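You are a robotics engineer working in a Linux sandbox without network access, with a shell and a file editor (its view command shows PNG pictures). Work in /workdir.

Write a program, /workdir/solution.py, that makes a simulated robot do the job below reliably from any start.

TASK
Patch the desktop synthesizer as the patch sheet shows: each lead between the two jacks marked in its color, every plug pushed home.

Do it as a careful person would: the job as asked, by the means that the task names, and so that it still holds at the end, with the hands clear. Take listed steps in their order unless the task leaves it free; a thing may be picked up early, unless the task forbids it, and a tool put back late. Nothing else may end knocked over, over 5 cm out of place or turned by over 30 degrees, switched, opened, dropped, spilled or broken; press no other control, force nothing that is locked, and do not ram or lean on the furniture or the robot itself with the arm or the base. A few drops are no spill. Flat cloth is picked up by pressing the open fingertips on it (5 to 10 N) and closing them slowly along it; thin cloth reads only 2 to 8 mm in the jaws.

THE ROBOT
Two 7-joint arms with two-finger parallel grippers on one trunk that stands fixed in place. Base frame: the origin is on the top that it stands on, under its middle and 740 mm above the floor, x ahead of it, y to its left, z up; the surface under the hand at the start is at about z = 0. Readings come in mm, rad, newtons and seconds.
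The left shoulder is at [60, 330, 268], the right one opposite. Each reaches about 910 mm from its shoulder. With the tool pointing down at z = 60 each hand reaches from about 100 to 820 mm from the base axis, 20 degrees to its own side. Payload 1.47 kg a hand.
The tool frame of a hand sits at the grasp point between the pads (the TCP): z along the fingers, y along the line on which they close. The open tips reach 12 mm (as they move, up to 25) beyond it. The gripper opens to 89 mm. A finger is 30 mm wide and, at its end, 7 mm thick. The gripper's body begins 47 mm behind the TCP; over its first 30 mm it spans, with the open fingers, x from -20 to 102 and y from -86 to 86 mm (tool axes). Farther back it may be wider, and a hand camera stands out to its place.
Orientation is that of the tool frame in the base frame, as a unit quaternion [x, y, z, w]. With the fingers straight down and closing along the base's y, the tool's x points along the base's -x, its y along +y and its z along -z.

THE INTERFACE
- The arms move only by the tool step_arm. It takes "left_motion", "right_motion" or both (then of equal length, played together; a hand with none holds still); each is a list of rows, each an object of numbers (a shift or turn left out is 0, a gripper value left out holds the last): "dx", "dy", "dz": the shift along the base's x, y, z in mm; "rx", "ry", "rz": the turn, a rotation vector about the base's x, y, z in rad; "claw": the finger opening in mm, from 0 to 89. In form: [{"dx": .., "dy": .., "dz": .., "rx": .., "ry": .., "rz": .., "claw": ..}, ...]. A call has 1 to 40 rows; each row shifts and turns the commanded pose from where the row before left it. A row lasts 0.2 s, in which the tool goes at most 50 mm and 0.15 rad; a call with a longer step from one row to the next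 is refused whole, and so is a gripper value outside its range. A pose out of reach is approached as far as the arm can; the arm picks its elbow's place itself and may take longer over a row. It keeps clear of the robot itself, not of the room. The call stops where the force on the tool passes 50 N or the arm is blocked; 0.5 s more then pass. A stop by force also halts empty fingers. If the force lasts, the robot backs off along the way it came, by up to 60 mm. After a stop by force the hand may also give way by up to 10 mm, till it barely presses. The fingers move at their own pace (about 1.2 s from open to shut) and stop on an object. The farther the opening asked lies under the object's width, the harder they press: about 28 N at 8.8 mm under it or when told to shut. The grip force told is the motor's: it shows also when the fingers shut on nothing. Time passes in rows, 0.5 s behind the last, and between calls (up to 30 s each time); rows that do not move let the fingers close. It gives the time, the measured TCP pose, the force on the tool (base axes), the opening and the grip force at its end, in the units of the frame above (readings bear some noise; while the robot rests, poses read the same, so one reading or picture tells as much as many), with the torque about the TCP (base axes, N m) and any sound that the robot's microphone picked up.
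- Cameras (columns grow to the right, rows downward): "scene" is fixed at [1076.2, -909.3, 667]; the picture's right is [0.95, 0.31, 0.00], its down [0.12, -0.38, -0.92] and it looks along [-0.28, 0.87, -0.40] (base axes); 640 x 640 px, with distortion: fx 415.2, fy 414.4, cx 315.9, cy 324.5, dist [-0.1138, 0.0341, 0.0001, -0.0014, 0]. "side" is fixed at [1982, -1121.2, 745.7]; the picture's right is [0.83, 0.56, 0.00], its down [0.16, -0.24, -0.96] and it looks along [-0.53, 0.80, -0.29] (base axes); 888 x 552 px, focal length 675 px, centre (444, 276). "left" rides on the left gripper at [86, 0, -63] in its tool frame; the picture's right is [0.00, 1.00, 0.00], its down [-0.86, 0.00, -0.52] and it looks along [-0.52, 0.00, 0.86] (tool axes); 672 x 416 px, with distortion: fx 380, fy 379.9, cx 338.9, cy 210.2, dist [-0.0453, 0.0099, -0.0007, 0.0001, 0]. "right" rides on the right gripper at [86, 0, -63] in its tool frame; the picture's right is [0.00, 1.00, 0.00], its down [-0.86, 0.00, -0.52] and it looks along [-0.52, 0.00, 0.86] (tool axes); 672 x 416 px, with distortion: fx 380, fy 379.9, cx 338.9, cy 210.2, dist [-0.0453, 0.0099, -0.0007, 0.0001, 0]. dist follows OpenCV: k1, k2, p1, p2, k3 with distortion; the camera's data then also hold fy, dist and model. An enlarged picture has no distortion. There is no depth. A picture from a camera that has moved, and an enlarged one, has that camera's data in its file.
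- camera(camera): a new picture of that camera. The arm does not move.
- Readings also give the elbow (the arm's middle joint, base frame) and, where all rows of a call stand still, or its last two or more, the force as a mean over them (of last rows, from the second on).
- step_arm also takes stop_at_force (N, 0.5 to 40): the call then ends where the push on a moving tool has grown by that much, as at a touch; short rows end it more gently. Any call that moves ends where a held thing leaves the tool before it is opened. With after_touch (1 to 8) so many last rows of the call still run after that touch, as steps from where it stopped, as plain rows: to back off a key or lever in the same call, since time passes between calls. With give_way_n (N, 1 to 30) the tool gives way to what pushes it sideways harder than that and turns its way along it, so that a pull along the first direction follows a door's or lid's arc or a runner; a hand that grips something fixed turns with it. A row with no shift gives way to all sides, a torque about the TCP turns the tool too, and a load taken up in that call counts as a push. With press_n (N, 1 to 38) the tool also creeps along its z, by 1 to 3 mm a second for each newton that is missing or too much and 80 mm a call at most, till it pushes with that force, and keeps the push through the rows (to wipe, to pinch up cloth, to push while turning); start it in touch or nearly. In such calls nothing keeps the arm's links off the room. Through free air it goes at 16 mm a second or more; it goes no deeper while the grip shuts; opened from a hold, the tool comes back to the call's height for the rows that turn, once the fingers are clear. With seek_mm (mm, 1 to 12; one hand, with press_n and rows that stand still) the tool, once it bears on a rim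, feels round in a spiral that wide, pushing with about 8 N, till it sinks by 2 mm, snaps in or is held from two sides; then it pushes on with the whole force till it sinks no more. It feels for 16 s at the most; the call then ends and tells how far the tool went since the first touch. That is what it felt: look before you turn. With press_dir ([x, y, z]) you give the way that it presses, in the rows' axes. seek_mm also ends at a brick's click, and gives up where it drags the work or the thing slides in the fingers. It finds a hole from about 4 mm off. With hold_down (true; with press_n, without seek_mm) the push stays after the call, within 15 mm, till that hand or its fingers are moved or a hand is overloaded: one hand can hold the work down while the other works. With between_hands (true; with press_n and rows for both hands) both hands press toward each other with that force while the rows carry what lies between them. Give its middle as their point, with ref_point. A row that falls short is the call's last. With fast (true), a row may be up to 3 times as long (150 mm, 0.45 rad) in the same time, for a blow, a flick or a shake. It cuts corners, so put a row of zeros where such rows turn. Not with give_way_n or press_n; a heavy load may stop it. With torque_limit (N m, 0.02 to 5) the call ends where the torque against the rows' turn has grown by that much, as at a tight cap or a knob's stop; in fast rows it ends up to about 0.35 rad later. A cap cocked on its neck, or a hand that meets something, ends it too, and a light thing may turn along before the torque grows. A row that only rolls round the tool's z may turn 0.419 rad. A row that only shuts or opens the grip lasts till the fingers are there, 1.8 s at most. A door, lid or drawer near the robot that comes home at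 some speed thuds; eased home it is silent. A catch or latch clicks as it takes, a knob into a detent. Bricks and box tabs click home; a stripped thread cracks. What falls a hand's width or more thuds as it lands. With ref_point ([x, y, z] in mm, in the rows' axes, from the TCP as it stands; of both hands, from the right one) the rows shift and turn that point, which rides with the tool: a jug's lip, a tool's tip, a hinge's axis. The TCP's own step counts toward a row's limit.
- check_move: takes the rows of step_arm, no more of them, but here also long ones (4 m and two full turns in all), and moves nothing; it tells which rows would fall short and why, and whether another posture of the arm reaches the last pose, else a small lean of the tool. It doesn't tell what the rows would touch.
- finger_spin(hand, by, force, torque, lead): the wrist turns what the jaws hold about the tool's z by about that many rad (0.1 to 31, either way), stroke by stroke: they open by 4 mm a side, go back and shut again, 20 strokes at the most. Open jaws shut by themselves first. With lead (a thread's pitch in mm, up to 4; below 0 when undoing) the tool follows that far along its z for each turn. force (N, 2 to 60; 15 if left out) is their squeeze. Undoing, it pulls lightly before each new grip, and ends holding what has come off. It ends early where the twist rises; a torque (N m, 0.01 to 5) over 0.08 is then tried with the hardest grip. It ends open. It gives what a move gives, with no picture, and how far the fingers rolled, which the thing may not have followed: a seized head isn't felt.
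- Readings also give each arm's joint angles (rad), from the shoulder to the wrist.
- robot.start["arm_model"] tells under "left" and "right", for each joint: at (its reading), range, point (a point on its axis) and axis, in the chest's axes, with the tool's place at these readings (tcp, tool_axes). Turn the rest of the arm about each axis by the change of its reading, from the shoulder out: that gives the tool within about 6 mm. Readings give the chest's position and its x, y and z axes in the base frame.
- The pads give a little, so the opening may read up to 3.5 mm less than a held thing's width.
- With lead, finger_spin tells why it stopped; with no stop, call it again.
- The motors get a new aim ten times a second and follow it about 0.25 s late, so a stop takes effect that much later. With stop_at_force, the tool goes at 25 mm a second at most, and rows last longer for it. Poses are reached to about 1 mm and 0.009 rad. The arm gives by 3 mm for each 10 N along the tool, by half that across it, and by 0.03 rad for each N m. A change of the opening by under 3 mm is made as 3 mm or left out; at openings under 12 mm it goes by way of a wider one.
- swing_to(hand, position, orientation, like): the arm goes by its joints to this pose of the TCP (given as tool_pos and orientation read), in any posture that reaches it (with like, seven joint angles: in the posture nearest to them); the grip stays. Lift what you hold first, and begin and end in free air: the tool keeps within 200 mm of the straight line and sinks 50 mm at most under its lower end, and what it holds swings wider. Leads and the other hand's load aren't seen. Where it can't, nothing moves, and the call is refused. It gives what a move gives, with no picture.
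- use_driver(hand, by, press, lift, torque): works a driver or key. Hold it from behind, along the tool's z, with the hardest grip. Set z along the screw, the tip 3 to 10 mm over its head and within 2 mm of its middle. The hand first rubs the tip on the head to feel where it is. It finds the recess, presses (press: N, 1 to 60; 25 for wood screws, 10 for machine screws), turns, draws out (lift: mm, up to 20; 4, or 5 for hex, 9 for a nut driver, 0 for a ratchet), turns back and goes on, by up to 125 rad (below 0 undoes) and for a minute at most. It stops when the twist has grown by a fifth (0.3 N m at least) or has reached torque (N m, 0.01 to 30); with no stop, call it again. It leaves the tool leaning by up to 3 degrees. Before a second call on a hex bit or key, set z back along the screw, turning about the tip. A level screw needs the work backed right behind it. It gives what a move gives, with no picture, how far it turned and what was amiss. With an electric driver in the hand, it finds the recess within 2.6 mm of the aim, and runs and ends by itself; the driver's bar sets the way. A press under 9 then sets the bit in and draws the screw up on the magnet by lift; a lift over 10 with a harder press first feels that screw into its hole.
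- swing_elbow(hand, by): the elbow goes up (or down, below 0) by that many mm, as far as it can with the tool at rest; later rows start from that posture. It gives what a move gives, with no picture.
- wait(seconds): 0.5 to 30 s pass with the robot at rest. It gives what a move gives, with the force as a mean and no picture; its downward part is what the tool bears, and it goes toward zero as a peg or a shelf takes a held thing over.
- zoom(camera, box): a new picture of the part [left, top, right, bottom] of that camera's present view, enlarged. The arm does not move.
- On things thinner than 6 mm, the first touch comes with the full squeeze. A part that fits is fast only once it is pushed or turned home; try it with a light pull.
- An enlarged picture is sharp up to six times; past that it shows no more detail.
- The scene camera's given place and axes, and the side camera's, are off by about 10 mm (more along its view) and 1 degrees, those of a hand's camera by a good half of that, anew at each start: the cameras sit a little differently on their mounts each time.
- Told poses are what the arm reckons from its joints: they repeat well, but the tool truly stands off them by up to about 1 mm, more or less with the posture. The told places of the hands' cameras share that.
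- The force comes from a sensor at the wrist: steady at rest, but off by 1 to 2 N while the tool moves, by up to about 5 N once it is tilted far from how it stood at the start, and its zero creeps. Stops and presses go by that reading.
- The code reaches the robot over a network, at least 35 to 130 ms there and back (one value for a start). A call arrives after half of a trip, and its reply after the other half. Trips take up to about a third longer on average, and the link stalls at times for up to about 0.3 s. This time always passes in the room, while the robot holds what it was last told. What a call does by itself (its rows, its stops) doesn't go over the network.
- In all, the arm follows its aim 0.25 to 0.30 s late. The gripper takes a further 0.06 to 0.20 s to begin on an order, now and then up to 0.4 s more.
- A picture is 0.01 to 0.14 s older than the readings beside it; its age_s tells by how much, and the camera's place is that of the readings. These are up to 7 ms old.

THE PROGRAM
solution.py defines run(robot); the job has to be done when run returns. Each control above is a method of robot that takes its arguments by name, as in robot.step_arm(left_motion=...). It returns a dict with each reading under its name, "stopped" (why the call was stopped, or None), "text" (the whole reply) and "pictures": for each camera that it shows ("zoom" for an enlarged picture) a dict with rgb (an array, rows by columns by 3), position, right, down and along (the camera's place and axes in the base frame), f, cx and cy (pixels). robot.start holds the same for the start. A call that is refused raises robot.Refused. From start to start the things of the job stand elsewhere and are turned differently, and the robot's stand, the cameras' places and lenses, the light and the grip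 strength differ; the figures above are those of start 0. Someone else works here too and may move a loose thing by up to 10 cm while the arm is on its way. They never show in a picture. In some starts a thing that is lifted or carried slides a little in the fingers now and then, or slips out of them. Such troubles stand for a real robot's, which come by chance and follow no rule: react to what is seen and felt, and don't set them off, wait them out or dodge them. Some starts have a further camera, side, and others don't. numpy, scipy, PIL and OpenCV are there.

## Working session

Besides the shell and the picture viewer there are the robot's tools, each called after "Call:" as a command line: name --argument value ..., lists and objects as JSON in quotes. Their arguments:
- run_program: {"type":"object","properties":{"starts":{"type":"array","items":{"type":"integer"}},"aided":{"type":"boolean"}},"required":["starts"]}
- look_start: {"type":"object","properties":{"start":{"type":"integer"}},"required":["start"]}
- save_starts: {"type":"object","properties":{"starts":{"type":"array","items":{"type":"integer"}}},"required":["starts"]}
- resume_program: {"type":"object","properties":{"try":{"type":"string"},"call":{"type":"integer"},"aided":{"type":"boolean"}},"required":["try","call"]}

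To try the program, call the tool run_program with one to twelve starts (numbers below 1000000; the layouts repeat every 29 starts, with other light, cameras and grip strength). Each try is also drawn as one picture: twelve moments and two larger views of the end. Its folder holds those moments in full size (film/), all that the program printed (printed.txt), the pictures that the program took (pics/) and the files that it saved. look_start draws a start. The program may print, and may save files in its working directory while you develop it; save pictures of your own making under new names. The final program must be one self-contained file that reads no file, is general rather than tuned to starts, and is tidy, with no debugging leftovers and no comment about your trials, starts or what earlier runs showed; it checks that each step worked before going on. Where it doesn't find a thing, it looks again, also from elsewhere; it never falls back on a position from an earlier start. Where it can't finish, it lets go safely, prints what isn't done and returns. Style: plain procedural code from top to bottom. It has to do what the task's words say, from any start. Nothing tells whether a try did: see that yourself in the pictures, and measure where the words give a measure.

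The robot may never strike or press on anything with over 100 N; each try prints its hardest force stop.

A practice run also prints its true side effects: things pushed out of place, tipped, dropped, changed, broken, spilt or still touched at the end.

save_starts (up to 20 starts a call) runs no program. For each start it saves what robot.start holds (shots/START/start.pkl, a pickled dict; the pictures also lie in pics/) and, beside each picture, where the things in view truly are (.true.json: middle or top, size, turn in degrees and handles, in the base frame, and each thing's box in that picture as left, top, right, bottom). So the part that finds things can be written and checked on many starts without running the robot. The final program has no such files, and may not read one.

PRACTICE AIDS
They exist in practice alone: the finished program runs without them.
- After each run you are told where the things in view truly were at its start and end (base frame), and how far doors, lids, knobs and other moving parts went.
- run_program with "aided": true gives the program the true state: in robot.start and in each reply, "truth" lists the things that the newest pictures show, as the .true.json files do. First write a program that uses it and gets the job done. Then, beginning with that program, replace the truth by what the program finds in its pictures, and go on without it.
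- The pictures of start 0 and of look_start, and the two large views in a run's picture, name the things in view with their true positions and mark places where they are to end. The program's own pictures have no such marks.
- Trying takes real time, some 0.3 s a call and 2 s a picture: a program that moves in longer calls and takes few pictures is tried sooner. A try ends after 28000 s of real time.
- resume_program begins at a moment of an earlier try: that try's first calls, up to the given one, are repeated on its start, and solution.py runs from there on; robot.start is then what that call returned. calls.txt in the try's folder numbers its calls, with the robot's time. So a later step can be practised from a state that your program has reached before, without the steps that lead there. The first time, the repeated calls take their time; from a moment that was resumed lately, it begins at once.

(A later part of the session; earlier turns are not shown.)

View /workdir/tmp/m.png

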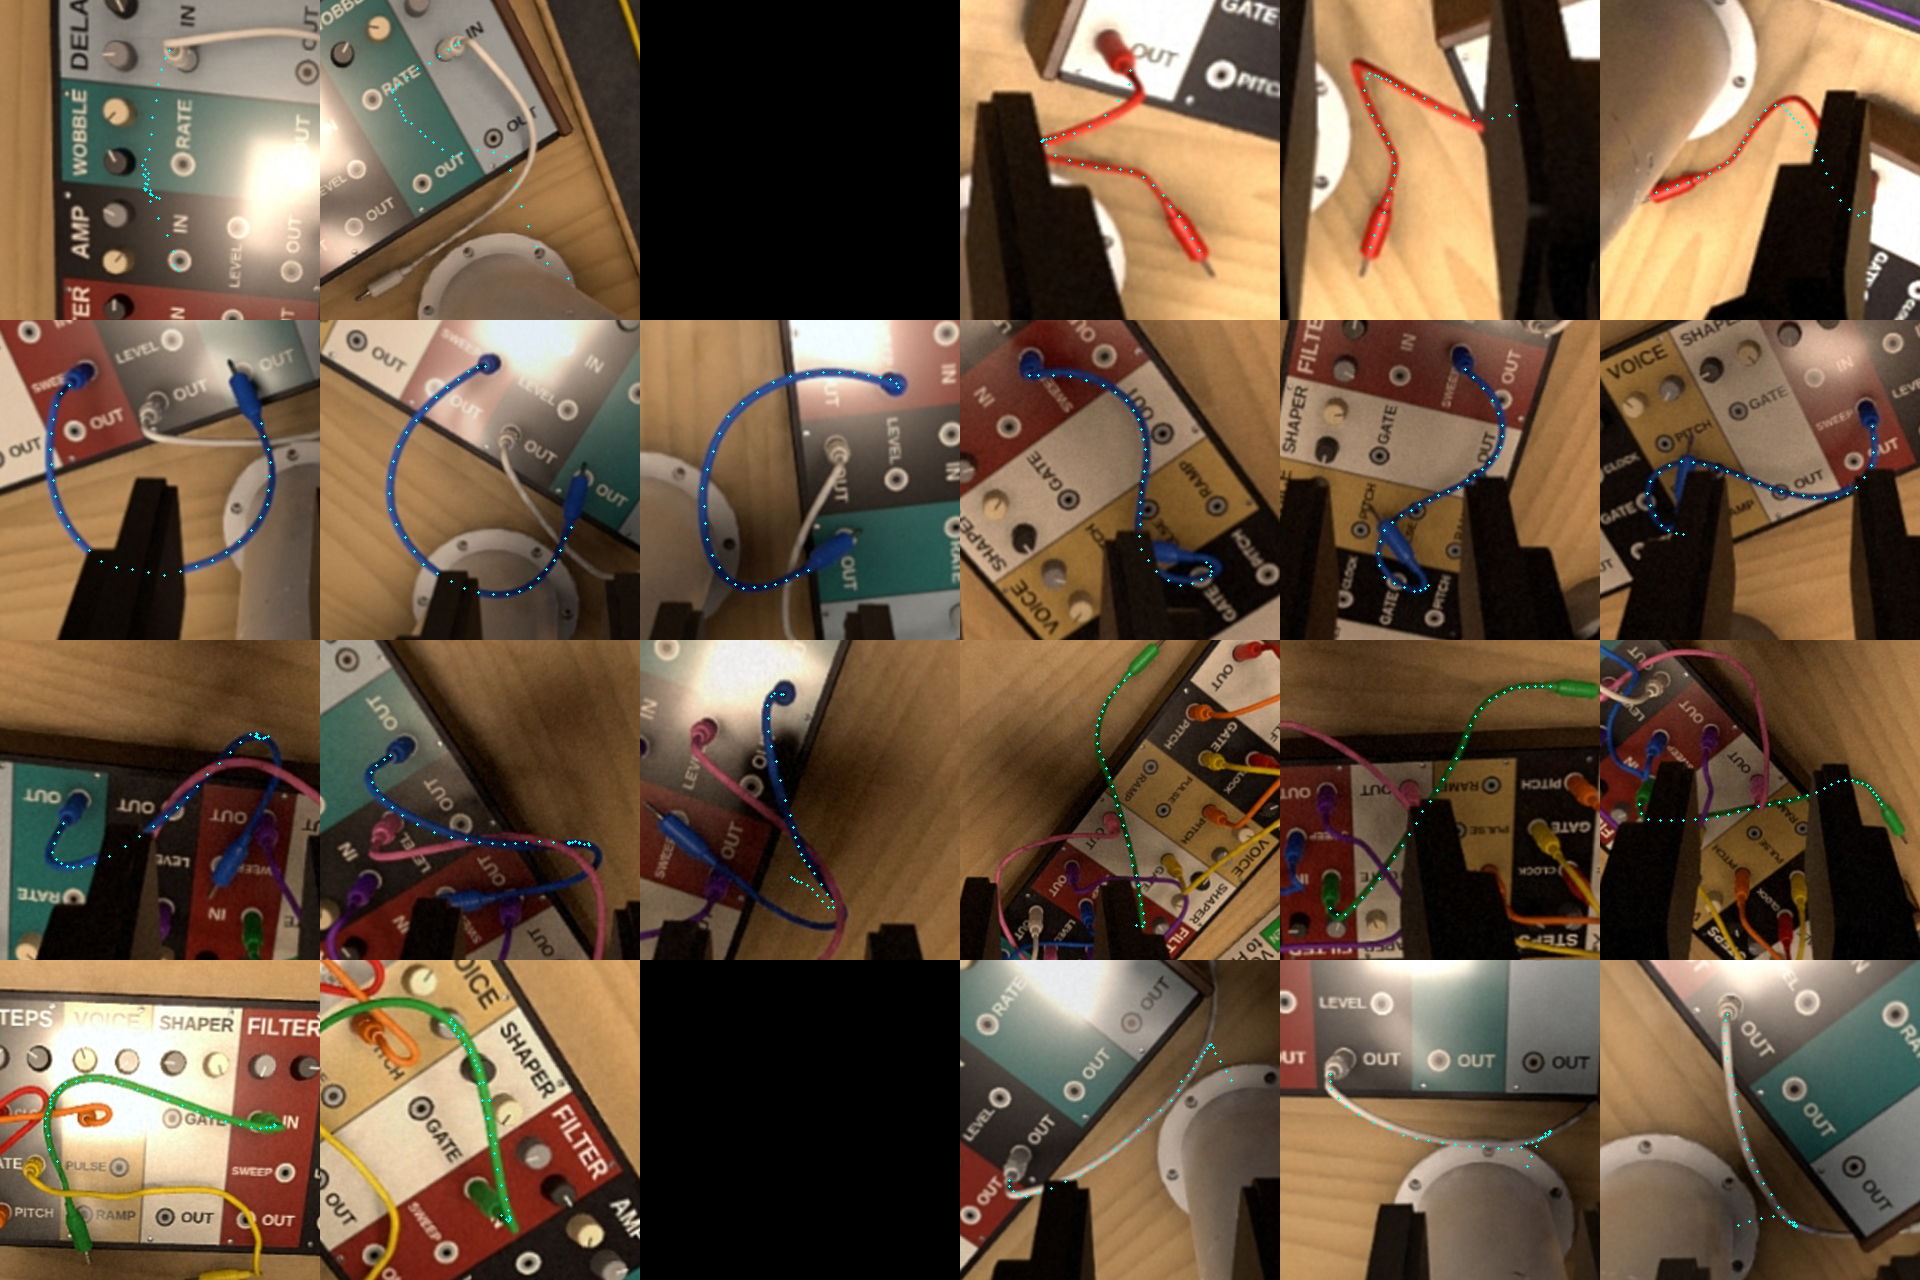

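```bash
cd /workdir && cat src/j_handle.py
```

```text
# ---------------------------------------------------------------- handling a plug

def go_along(hand, way, step=25.0, **options):
    """Move along the stations; anything that stops the hand is a setback."""
    stopped = glide(hand, [station_pose(station) for station in way], step, **options)
    if stopped:
        raise Setback("the hand was stopped: " + stopped)


def nearest_station(hand, way):
    here = station_now(hand)
    return int(np.argmin([np.linalg.norm(s.place - here.place) + 60 * abs(wrap(s.yaw - here.yaw)) for s in way]))


def feel_along(hand, way):
    """Move slowly along the stations, heeding any pull of a cable; a second stop is a setback."""
    if glide(hand, [station_pose(station) for station in way], 12, stop_at_force=4.5):
        note_stop("felt", hand, nearest_station(hand, way), len(way))
        check_grip(hand)
        go_along(hand, way[nearest_station(hand, way):], 12, stop_at_force=4.5)


def can_follow(hand, way):
    return len(follow(hand, present_track(hand), way)[0]) > 0


def settle(hand, pose, tolerance):
    """Correct what is left of the way to a pose close by."""
    for _ in range(4):
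        if np.linalg.norm(pose_now(hand)[0] - pose[0]) > tolerance:
            glide(hand, [pose], 4)


def grip_width(hand):
    return S.reading[hand + "_grip_width"]


def check_grip(hand, least=9.0):
    if not least < grip_width(hand) < 2 * BARREL_RADIUS + 2:
        raise Setback("the fingers have no good hold of the plug (%.1f mm)" % grip_width(hand))


def pick_up(hand, pick, least):
    """The fingertips go down round the barrel, or till they feel what it lies on; deeper if the hold is poor."""
    above = lifted(pick, 18)
    go_along(hand, way_through(hand, [station_now(hand), raised(pick, HOVER_HEIGHT), above]), 35)
    command("wait", seconds=0.5)
    settle(hand, station_pose(above), 1.2)
    for deeper in (0, 2):
        pose = station_pose(lifted(pick, -deeper))
        touched = glide(hand, [pose], 3, stop_at_force=4)
        if touched:
            note("touched at", (pose_now(hand)[0] - pose[0]))
            glide(hand, [shifted(pose_now(hand), UP)])
        else:
            settle(hand, pose, 0.8)
        set_grip(hand, 0)
        note_held("picked", hand)
        width = grip_width(hand)
        if least < width < 2 * BARREL_RADIUS + 2:
            return
        set_grip(hand, OPENING)
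        if touched:
            break
    raise Setback("the fingers got no good hold of the plug (%.1f mm)" % width)


def aim(hand, jack):
    """Where the camera sees the jack, and the picture, which shows the plug too."""
    place = to_base(S.synth, JACKS[jack])
    view = close = held_picture(hand, place + 17 * heading(np.arange(8) * np.pi / 4))
    spots = {number: pixel for number, pixel in spot_jacks(view, S.synth, 8).items() if number == jack}
    if not spots:
        view = look(hand)
        spots = fit_synth(view, S.synth, (12, 5))[1]
    if not spots:
        raise Setback("the jack is not where it was")
    offsets = []
    for number, pixel in spots.items():
        camera, sight = ray(view, pixel)
        offsets.append(camera + sight * (place[2] - camera[2]) / sight[2] - to_base(S.synth, JACKS[number]))
    offset = np.median(offsets, 0)
    note("hole offset", offset, len(spots))
    S.synth = frame(S.synth.origin + 0.3 * offset, S.synth.yaw)
    return place + offset, close


def pinch_now(hand):
    position, axes = pose_now(hand)
    return position + axes @ PINCH


def push_now(hand):
    return force_now(hand) - S.force_zero


def feel_tip(hand, hole, tilt, view):
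    """Touch the panel beside the jack and look again: gives where the ball of the plug's tip is in the tool."""
    position, axes = pose_now(hand)
    beside = hole + 5 * axes[:, 1] - axes @ (PINCH + PINCH_TO_TIP * held_axis(tilt))
    glide(hand, [(np.r_[beside[:2], position[2] - 3], axes)], 4, stop_at_force=3)
    if not glide(hand, [shifted(pose_now(hand), (hole[2] + 14 - pinch_now(hand)[2]) * UP)], 1.2, stop_at_force=2.5):
        raise Setback("the pin did not meet the panel")
    views = [view, held_picture(hand)]
    note_view("tip", *views, hole=hole, tilt=tilt)
    note_held("touch %.1f" % (pinch_now(hand) - hole)[2], hand)
    return find_tip(views, hole[2] + PIN_RADIUS, tilt)


def press_along(hand, shifts, force):
    step_rows(hand, [dict(dx=shift[0], dy=shift[1]) for shift in shifts],
              press_n=float(np.clip(force + S.force_zero[2], 1, force + 3)), press_dir=[0, 0, -1])
    check_grip(hand, 7)


def stand_up(hand, hole, yaw, ball, short):
    """Set the tip down just short of the jack's mouth and, pressing lightly, take the pinch over the jack.
    Tells whether the plug may stand now."""
    axes, ahead = pose_now(hand)[1], heading(yaw)
    reach, caught = (axes @ (ball - PINCH)) @ ahead, False
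    glide(hand, [shifted(pose_now(hand), 4 * UP)], 4)
    for height in (3.5, 1.7, 0):
        glide(hand, [(hole - short * np.clip(reach / 15, 0, 1) * ahead + (PIN_RADIUS + height) * UP - axes @ ball, axes)], 3)
    for count in range(12):
        rest = (hole - pinch_now(hand)) @ ahead + (1.5 if caught else 0)
        if count and (rest < 0.5 or not caught and reach - rest > 11):
            break
        steps = int(np.clip(np.ceil(rest), 1, 4))
        aside = caught * axes[:, 1] * np.clip(0.4 * push_now(hand) @ axes[:, 1], -1, 1)
        press_along(hand, [UP * 0] * (2 * (count == 0)) + [ahead * min(rest / steps, 1.0) + aside / steps] * steps, 2.7)
        caught = caught or push_now(hand) @ ahead < -2
        note_held("arc %s" % ((pinch_now(hand) - hole) @ np.c_[ahead, axes[:, 1], UP]), hand)
        if push_now(hand) @ ahead < -13:
            glide(hand, [shifted(pose_now(hand), -10 * ahead)], 4)
            raise Setback("the plug does not turn in the fingers")
    note("caught", caught, "sunk", np.linalg.norm(ball - PINCH) + PIN_RADIUS - (pinch_now(hand) - hole)[2])
    return caught or reach < 9


def rock_in(hand, yaw, level):
    """Rock the standing plug, pressing lightly, till the pinch has sunk to the level."""
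    ways = np.c_[heading(yaw), pose_now(hand)[1][:, 1]]
    for shift in [0.8 * push_now(hand), *(ways @ way for way in ((-4, 0), (4, 3), (4, -3), (-4, -3), (0, 3)))]:
        if pinch_now(hand)[2] > level:
            press_along(hand, np.outer([0.5, 0.5, 0, 0], shift), 5)
            note("  rock", level - pinch_now(hand)[2], push_now(hand))


def held_by_jack(hand):
    """Whether the plug, with the push taken off it, resists a small move to either side."""
    glide(hand, [shifted(pose_now(hand), push_now(hand).clip([-5, -5, 0], 8) * 0.55 + 0.5 * UP)], 3)
    side, pushes = pose_now(hand)[1][:, 1], []
    for way in (1.5, -3, 1.5):
        step_rows(hand, [dict(dx=way * side[0], dy=way * side[1])] * 2)
        pushes.append(push_now(hand) @ side)
    note("sideways", np.array(pushes))
    return pushes[1] - pushes[0] > 4.2


def press(hand, most, lowest):
    """Push down in steps, giving way sideways, till the plug snaps in and a little more; tells whether it did."""
    snapped, waited, push = "snap" in S.heard, 0, push_now(hand)
    note("from", pinch_now(hand)[2] - lowest)
    while not (snapped and push[2] > 13) and waited < 4 and pinch_now(hand)[2] > lowest:
        down = np.clip(0.35 * ((17 if snapped else most) - push[2]), 0, 2.2)
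        before = pinch_now(hand)[2]
        if step_rows(hand, [dict(dx=0.27 * push[0], dy=0.27 * push[1], dz=-down)]):
            break
        waited += snapped or down < 1 and before - pinch_now(hand)[2] < 0.3
        snapped, push = "snap" in S.heard, push_now(hand)
        note("  press", pinch_now(hand)[2] - lowest, push, snapped)
    for _ in range(2):
        push = push_now(hand)
        if np.linalg.norm(push) > 5:
            step_rows(hand, [dict(dx=0.15 * push[0], dy=0.15 * push[1], dz=0.27 * push[2])])
    return snapped


def find_jack(hand, jack, yaw):
    """Get the held plug to stand with its pin in the jack; gives the jack's place."""
    for short in (1, 3.5, 1, 2.5):
        go_along(hand, seating_stations(jack, yaw)[:1], 5, stop_at_force=6)
        check_grip(hand, FIRM_WIDTH - 0.3)
        hole, view = aim(hand, jack)
        S.force_zero = force_now(hand)
        ball = feel_tip(hand, hole, S.tilt, view)
        S.tilt = np.arctan2(*(ball - PINCH)[[0, 2]])
        if S.tilt > np.radians(75):
            raise Setback("the plug lies too flat in the fingers")
        if stand_up(hand, hole, yaw, ball, short):
            level = hole[2] + np.linalg.norm(ball - PINCH) + PIN_RADIUS - 4.5
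            rock_in(hand, yaw, level)
            if held_by_jack(hand):
                return hole
            S.tilt = UPRIGHT_TILT if pinch_now(hand)[2] > level + 2 else S.tilt
        glide(hand, [shifted(pose_now(hand), 14 * UP)], 5, stop_at_force=6)
    raise Setback("the pin did not find the jack")


def push_in(plan):
    """Put the held plug into the jack and press it home, with a new grip if it slides in the fingers."""
    hand, S.trying = plan.taking.hand, jack_mark(plan.jack, plan.yaw)
    S.heard.discard("snap")
    hole = find_jack(hand, plan.jack, plan.yaw)
    for again in range(3):
        if again:
            set_grip(hand, OPENING)
            axes = tool_axes(plan.yaw, -UPRIGHT_TILT)
            glide(hand, [(hole + 22 * UP - axes @ [0, 0, 19], axes)], 3, stop_at_force=8)
            set_grip(hand, 0)
            note_held("regrip", hand)
        if press(hand, 42 if again else 30, hole[2] + 13):
            return
        note_held("stuck", hand)
    raise Setback("the plug did not go home")


def let_go(hand):
    """Open the fingers and rise from among the cables; where one holds the hand back, go down a little and aside."""
    set_grip(hand, OPENING)
    lowest = station_now(hand).place[2]
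    for count, aside in enumerate(ESCAPES):
        here = station_now(hand)
        clear = raised(here, max(HOVER_HEIGHT, here.place[2] + 5))
        if not glide(hand, [station_pose(clear)], 4.5, stop_at_force=max(3, 3 * (count - 4))):
            break
        note_stop("hooked", hand, count)
        here = station_now(hand)
        below = raised(here, max(lowest, here.place[2] - 8))
        beside = below._replace(place=below.place + turn(UP * here.yaw)[:, :2] @ aside)
        glide(hand, [station_pose(below)], 4)
        glide(hand, [station_pose(beside)], 4, stop_at_force=3)


def carry(plan):
    """Take the held plug along the plan's legs, letting a hanging lead come to rest between them."""
    hand = plan.taking.hand
    for count, leg in enumerate(plan.legs):
        S.way_back = None if count else [plan.taking.pick] + leg
        if count:
            note_hang(plan)
            command("wait", seconds=2)
        feel_along(hand, leg)
        check_grip(hand)
    note_far(plan)
    if plan.jack is None:
        glide(hand, [shifted(pose_now(hand), -25 * UP)], 5, stop_at_force=4)


def carry_out(colour, plan):
    hand, S.tilt, S.way_back = plan.taking.hand, plan.taking.tilt, None
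    pick_up(hand, plan.taking.pick, 9 if plan.jack is None else FIRM_WIDTH)
    carry(plan)
    S.lying[colour] = plan.laid or S.lying[colour]
    if plan.jack is None:
        S.laid_at[colour].append(plan.laid[0].point)
    else:
        push_in(plan)
        S.seated[plan.jack], S.lying[colour] = colour, plan.laid
    let_go(hand)
    note_far(plan)


def carry_back(hand):
    """Take the held plug back the way it came, which also undoes what its cable has caught on, and set it down."""
    pick, way = S.way_back[0], S.way_back[1:]
    feel_along(hand, way[nearest_station(hand, way)::-1])
    glide(hand, [station_pose(lifted(pick, 3))], 4, stop_at_force=3)


def lay_aside(hand, colour):
    """Lay the held plug of a free lead where it can be picked up well; gives the plugs as they then lie."""
    axis = pose_now(hand)[1] @ held_axis(max(S.tilt, 0.9))
    plug = SimpleNamespace(point=pinch_now(hand) + (PINCH_TO_TIP - POINT_TO_TIP) * axis, axis=axis)
    plan = plan_laying(colour, [SimpleNamespace(hand=hand, plug=plug, pick=station_now(hand), cost=0, tracks=present_track(hand))])
    if plan is None:
        return []
    carry(plan)
    return plan.laid


def put_down(hand, colour):
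    """After a setback: lay down what the fingers may hold, and lift the hand clear."""
    laid = []
    try:
        if 1.5 < grip_width(hand) < OPENING - 3:
            if np.linalg.norm(pinch_now(hand) - to_base(S.synth, JACKS), axis=1).min() < 45:
                go_along(hand, [lifted(station_now(hand), 20)], 5, stop_at_force=6)
            if S.way_back:
                carry_back(hand)
            laid = S.lying[colour] if S.way_back else lay_aside(hand, colour)
    except Setback as setback:
        print("While laying it down:", setback)
    S.lying[colour] = laid
    let_go(hand)
```

```bash
cd /workdir && cat src/k_run.py; cat dev/n8.py dev/few.py dev/fast.py
```

```text
# ---------------------------------------------------------------- the job

def plugs_shown(views, synth):
    """The seated plugs whose colour shows over their jacks in any of the pictures."""
    shown = set()
    for view in views:
        for colour in set(S.seated.values()):
            image = likeness(view, colour, view.f / 380)
            for jack in set(S.seated) & set(S.patch[colour]):
                barrel = to_base(synth, JACKS[jack] + np.outer([4, 9, 14, 19], UP))
                if in_picture(view, barrel).all() and sample(view, barrel[None], image).min() > 0.5:
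                    shown.add(jack)
    return shown


def find_synth_again(views):
    """Follow the synthesizer if the pictures show that it has been moved; tells whether they show it at all."""
    def support(synth):
        return max(len(fit_synth(view, synth, (4,))[1]) for view in views) + len(plugs_shown(views, synth))

    here = support(S.synth)
    if here < 13:
        spread = 24 if here > 3 else 180
        found = find_synth(views, S.synth.origin, 130, S.synth.yaw + np.radians(np.arange(-spread, spread + 1, 3)))[0]
        there = support(found)
        note("synth", here, there, found.origin - S.synth.origin, np.degrees(wrap(found.yaw - S.synth.yaw)))
        if there > max(here + 1, 5):
            S.synth, here = found, there
    return here > 5


def plausible(plug):
    """The panel's colours can look like a plug, so more is asked of one seen there."""
    return plug.score > 0.72 or room_at(plug.point[None] * [1, 1, 0])[0] > 10


def search(colours, places, twist=0.0):
    """Look at one place after another (u, v) till the loose plugs of these colours have been seen."""
    for colour in colours:
        S.lying[colour] = []
    for u, v in places:
        missing = [colour for colour in colours if len(S.lying[colour]) < loose_count(colour)]
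        if not missing:
            return
        target = to_base(S.synth, [u, v, -PANEL_HEIGHT])
        views = look_round(target, twist)
        note_view("search", *views, centre=target)
        if abs(u) < SYNTH_HALF[0] and views:
            find_synth_again(views)
        for colour in missing:
            for plug in find_plugs(colour, views, target, 290, 0.6):
                apart = [np.linalg.norm(plug.point - known.point) for known in S.lying[colour]]
                if plausible(plug) and len(apart) < loose_count(colour) and all(20 < d < CABLE_LENGTH + 70 for d in apart):
                    note("found", colour, plug.score, to_frame(S.synth, plug.point), plug.axis @ S.synth.axes)
                    S.lying[colour].append(plug)


def look_at_plug(hand, colour, point, over):
    """Close pictures from several sides of the station over the point; gives the plug as they show it, or None."""
    corners = point + 95 * np.array([[1, 0, 0], [-1, 0, 0], [0, 1, 0], [0, -1, 0]])
    views, best = [], None
    for shift, lean in (((0, 65), 0.1), ((0, -65), 0.1), ((-70, 0), 0.3), ((70, 0), -0.1), ((0, 0), 0.1), ((0, 0), None)):
        viewpoint = over if lean is None else Station(over.place + turn(UP * over.yaw)[:, :2] @ shift, over.yaw, lean)
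        way = way_through(hand, [station_now(hand), viewpoint])
        if not can_follow(hand, way):
            continue
        go_along(hand, way, 40)
        views.append(look_closer(hand, corners))
        if len(views) > 1:
            best = max(filter(plausible, find_plugs(colour, views, point, 130, 0.62)), default=None,
                       key=lambda seen: seen.score - np.linalg.norm(seen.point - point) / 500)
            if len(views) > 3 or best and best.score > 0.82:
                break
    note_view("plug", *views, centre=point, colour=colour)
    return best


def measure_plug(colour, taking):
    """Look at the plug from over its pick, and once more if it lies far from there."""
    over = raised(taking.pick, HOVER_HEIGHT)
    seen = look_at_plug(taking.hand, colour, taking.plug.point, over)
    if seen is None:
        raise Setback("the %s plug is not where it was" % colour)
    off = (seen.point - taking.plug.point) * [1, 1, 0]
    if np.linalg.norm(off) > 40:
        seen = look_at_plug(taking.hand, colour, seen.point, over._replace(place=over.place + off)) or seen
    note_seen(colour, seen, taking.plug)
    S.lying[colour] = [seen if plug is taking.plug else plug for plug in S.lying[colour]]
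    return seen


def robot_agrees(plan):
    """Ask the robot whether it will reach the plug and the jack; a place that it won't is shunned from now on."""
    hand, pick = plan.taking.hand, plan.taking.pick
    way = way_through(hand, [station_now(hand), raised(pick, HOVER_HEIGHT), pick])
    checks = [(way, [pick], pick)]
    if plan.jack is not None:
        checks.append((way + sum(plan.legs, []), seating_stations(plan.jack, plan.yaw), jack_mark(plan.jack, plan.yaw)))
    for stations, ends, mark in checks:
        if falls_short(hand, list(map(station_pose, stations)), list(map(station_pose, ends))):
            S.mishaps.append((hand, mark, HOPELESS, 0.2))
            return False
    return True


def stand_by(plan):
    S.hand, S.trying = plan.taking.hand, plan.taking.pick
    park(other_hand(S.hand))
    travel(S.hand, plan.posture)


def approach(colour):
    """Bring a hand over a loose plug of the lead and measure the plug; gives the plan to go on from there."""
    measured = None
    for _ in range(6):
        plan = choose_plan(colour, S.lying[colour])
        if plan is None:
            raise Setback("no way to take a plug of the %s lead" % colour)
        note("plan", colour, describe(plan))
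        stand_by(plan)
        if plan.taking.plug is not measured:
            measured = measure_plug(colour, plan.taking)
            first, plan = plan, choose_plan(colour, [measured], S.hand)
            if plan is None or (plan.jack is None) > (first.jack is None) or plan.cost > first.cost + 1:
                continue
            note("then", describe(plan))
        if robot_agrees(plan):
            S.trying = plan.taking.pick
            return plan
    raise Setback("no steady plan for the %s lead" % colour)


def find_lead(colour, twist):
    near = to_frame(S.synth, S.last_place[colour])[:2]
    places = sorted(SEARCH_PLACES, key=lambda place: np.linalg.norm(place - near))
    search([colour], [(np.clip(near[0], -150, 150), -90)] + places, twist)


def check_panel():
    """Look at the seated plugs from several sides; those that don't show are no longer counted as seated."""
    unseen, found = set(S.seated), False
    S.heard.clear()
    for hand, twist in zip(2 * (S.hand, other_hand(S.hand)), (0, 0, 0.4, 0.4)):
        if unseen or not found:
            park(other_hand(hand))
            views = panel_views(hand, twist)
            note_view("check", *views)
            if views and find_synth_again(views):
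                unseen, found = unseen - plugs_shown(views, S.synth), True
    if not found:
        raise Setback("the synthesizer is not to be seen")
    for jack in unseen:
        colour = S.seated.pop(jack)
        S.lying[colour], S.last_place[colour] = [], to_base(S.synth, JACKS[jack])
        print("No %s plug shows in %s." % (colour, JACK_NAMES[jack]))


def patch_lead(colour):
    """Seat the lead's loose plugs, looking for them anew after a setback; gives up for now after three in a row."""
    setbacks = 0
    for attempt in range(9):
        if loose_count(colour) == 0 or setbacks == 3:
            return
        try:
            S.trying = None
            if not S.lying[colour]:
                find_lead(colour, 0.5 * (attempt % 3 - 1))
            carry_out(colour, approach(colour))
            note_scene(colour)
            setbacks = 0
        except Setback as setback:
            print("The %s lead: %s" % (colour, setback))
            note_scene("fail_" + colour)
            setbacks += 1
            if S.trying is not None:
                S.mishaps.append((S.hand, S.trying, 1.5, 0.6))
                S.last_place[colour] = S.trying.place
            put_down(S.hand, colour)
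        if S.heard & {"pop", "thud"}:
            check_panel()


def lead_order():
    """From one end of the panel to the other, beginning where an arm's foot stands in front of it."""
    feet = to_frame(S.synth, [foot_of(hand) for hand in HANDS])
    way = -1 if any(v < 0 and 0 < u < SYNTH_HALF[0] + 35 for u, v, _ in feet) else 1
    return sorted(S.patch, key=lambda colour: way * JACKS[S.patch[colour], 0].mean())


def get_ready(robot):
    S.robot, S.reading = robot, robot.start
    S.arms = {hand: make_arm(robot.start, hand) for hand in HANDS}
    S.mount = {hand: np.zeros(6) for hand in HANDS}
    S.synth = S.sheet = None
    S.lens, S.colour_table, S.patch, S.seated, S.lying, S.memory = {}, {}, {}, {}, {}, {}
    S.free_height, S.hand, S.mishaps, S.heard = SHEET_HEIGHT + 20, HANDS[0], [], set()


def outline(points):
    return cv2.convexHull(np.array(points, np.float32)[:, :2].copy())


def map_table():
    """The outline of what is known of the table, and of the boards on which the leads lie side by side."""
    plugs = sum(S.lying.values(), [])
    known = [plug.point for plug in plugs] + [foot_of(hand) for hand in HANDS]
    known += list(to_base(S.synth, [[u, v, 0] for u in (-SYNTH_HALF[0], SYNTH_HALF[0]) for v in (-200, 220)]))
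    known += [to_base(S.synth, [to_frame(S.synth, plug.point)[0] - 15, 220, 0]) for plug in plugs]
    S.table = outline(known)
    (beyond, beside), S.boards = BOARD_MARGINS, []
    for side in (-1, 1):
        group = [plug for plug in plugs if side * to_frame(S.synth, plug.point)[0] > SYNTH_HALF[0]]
        if group:
            yaw = np.angle(sum(np.exp(2j * yaw_of(plug.axis)) for plug in group)) / 2
            S.boards.append(outline([plug.point + a * np.sign(plug.axis @ heading(yaw)) * heading(yaw) + b * heading(yaw + np.pi / 2)
                                     for plug in group for a in (beyond, beyond - BOARD_LENGTH) for b in (-beside, beside)]))


def look_things_over():
    survey()
    views = calibrate_hands()
    for hand in HANDS:
        learn_colours(hand, views)
    S.patch = read_patch()
    S.laid_at = {colour: [] for colour in S.patch}
    S.last_place = {colour: S.synth.origin for colour in S.patch}
    search(list(S.patch), SEARCH_PLACES[:3])
    map_table()


def run(robot):
    get_ready(robot)
    try:
        look_things_over()
        for _ in range(3):
            for colour in lead_order():
                patch_lead(colour)
            check_panel()
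            if not any(loose_count(colour) for colour in S.patch):
                break
    except Setback as setback:
        print("Stopping:", setback)
    for hand in HANDS:
        try:
            park(hand)
        except Setback as setback:
            print("The %s hand stays where it is: %s" % (hand, setback))
    undone = ["%s in %s" % (colour, JACK_NAMES[jack]) for colour in S.patch for jack in S.patch[colour] if jack not in S.seated]
    if undone or not S.patch:
        print("Not done:", ", ".join(undone) or "no lead is patched")
    else:
        print("All leads are patched.")
NLEADS=8; TMAX=2600
_lead_order=lead_order
class Enough(Exception): pass
_patch_lead=patch_lead
def patch_lead(colour):
    if lead_order().index(colour)>=NLEADS or S.reading['time_s']>TMAX: raise Enough()
    _patch_lead(colour)
_approach=approach
def approach(colour):
    if S.reading['time_s']>TMAX: raise Enough()
    return _approach(colour)
TRUTH_HELD=False
```

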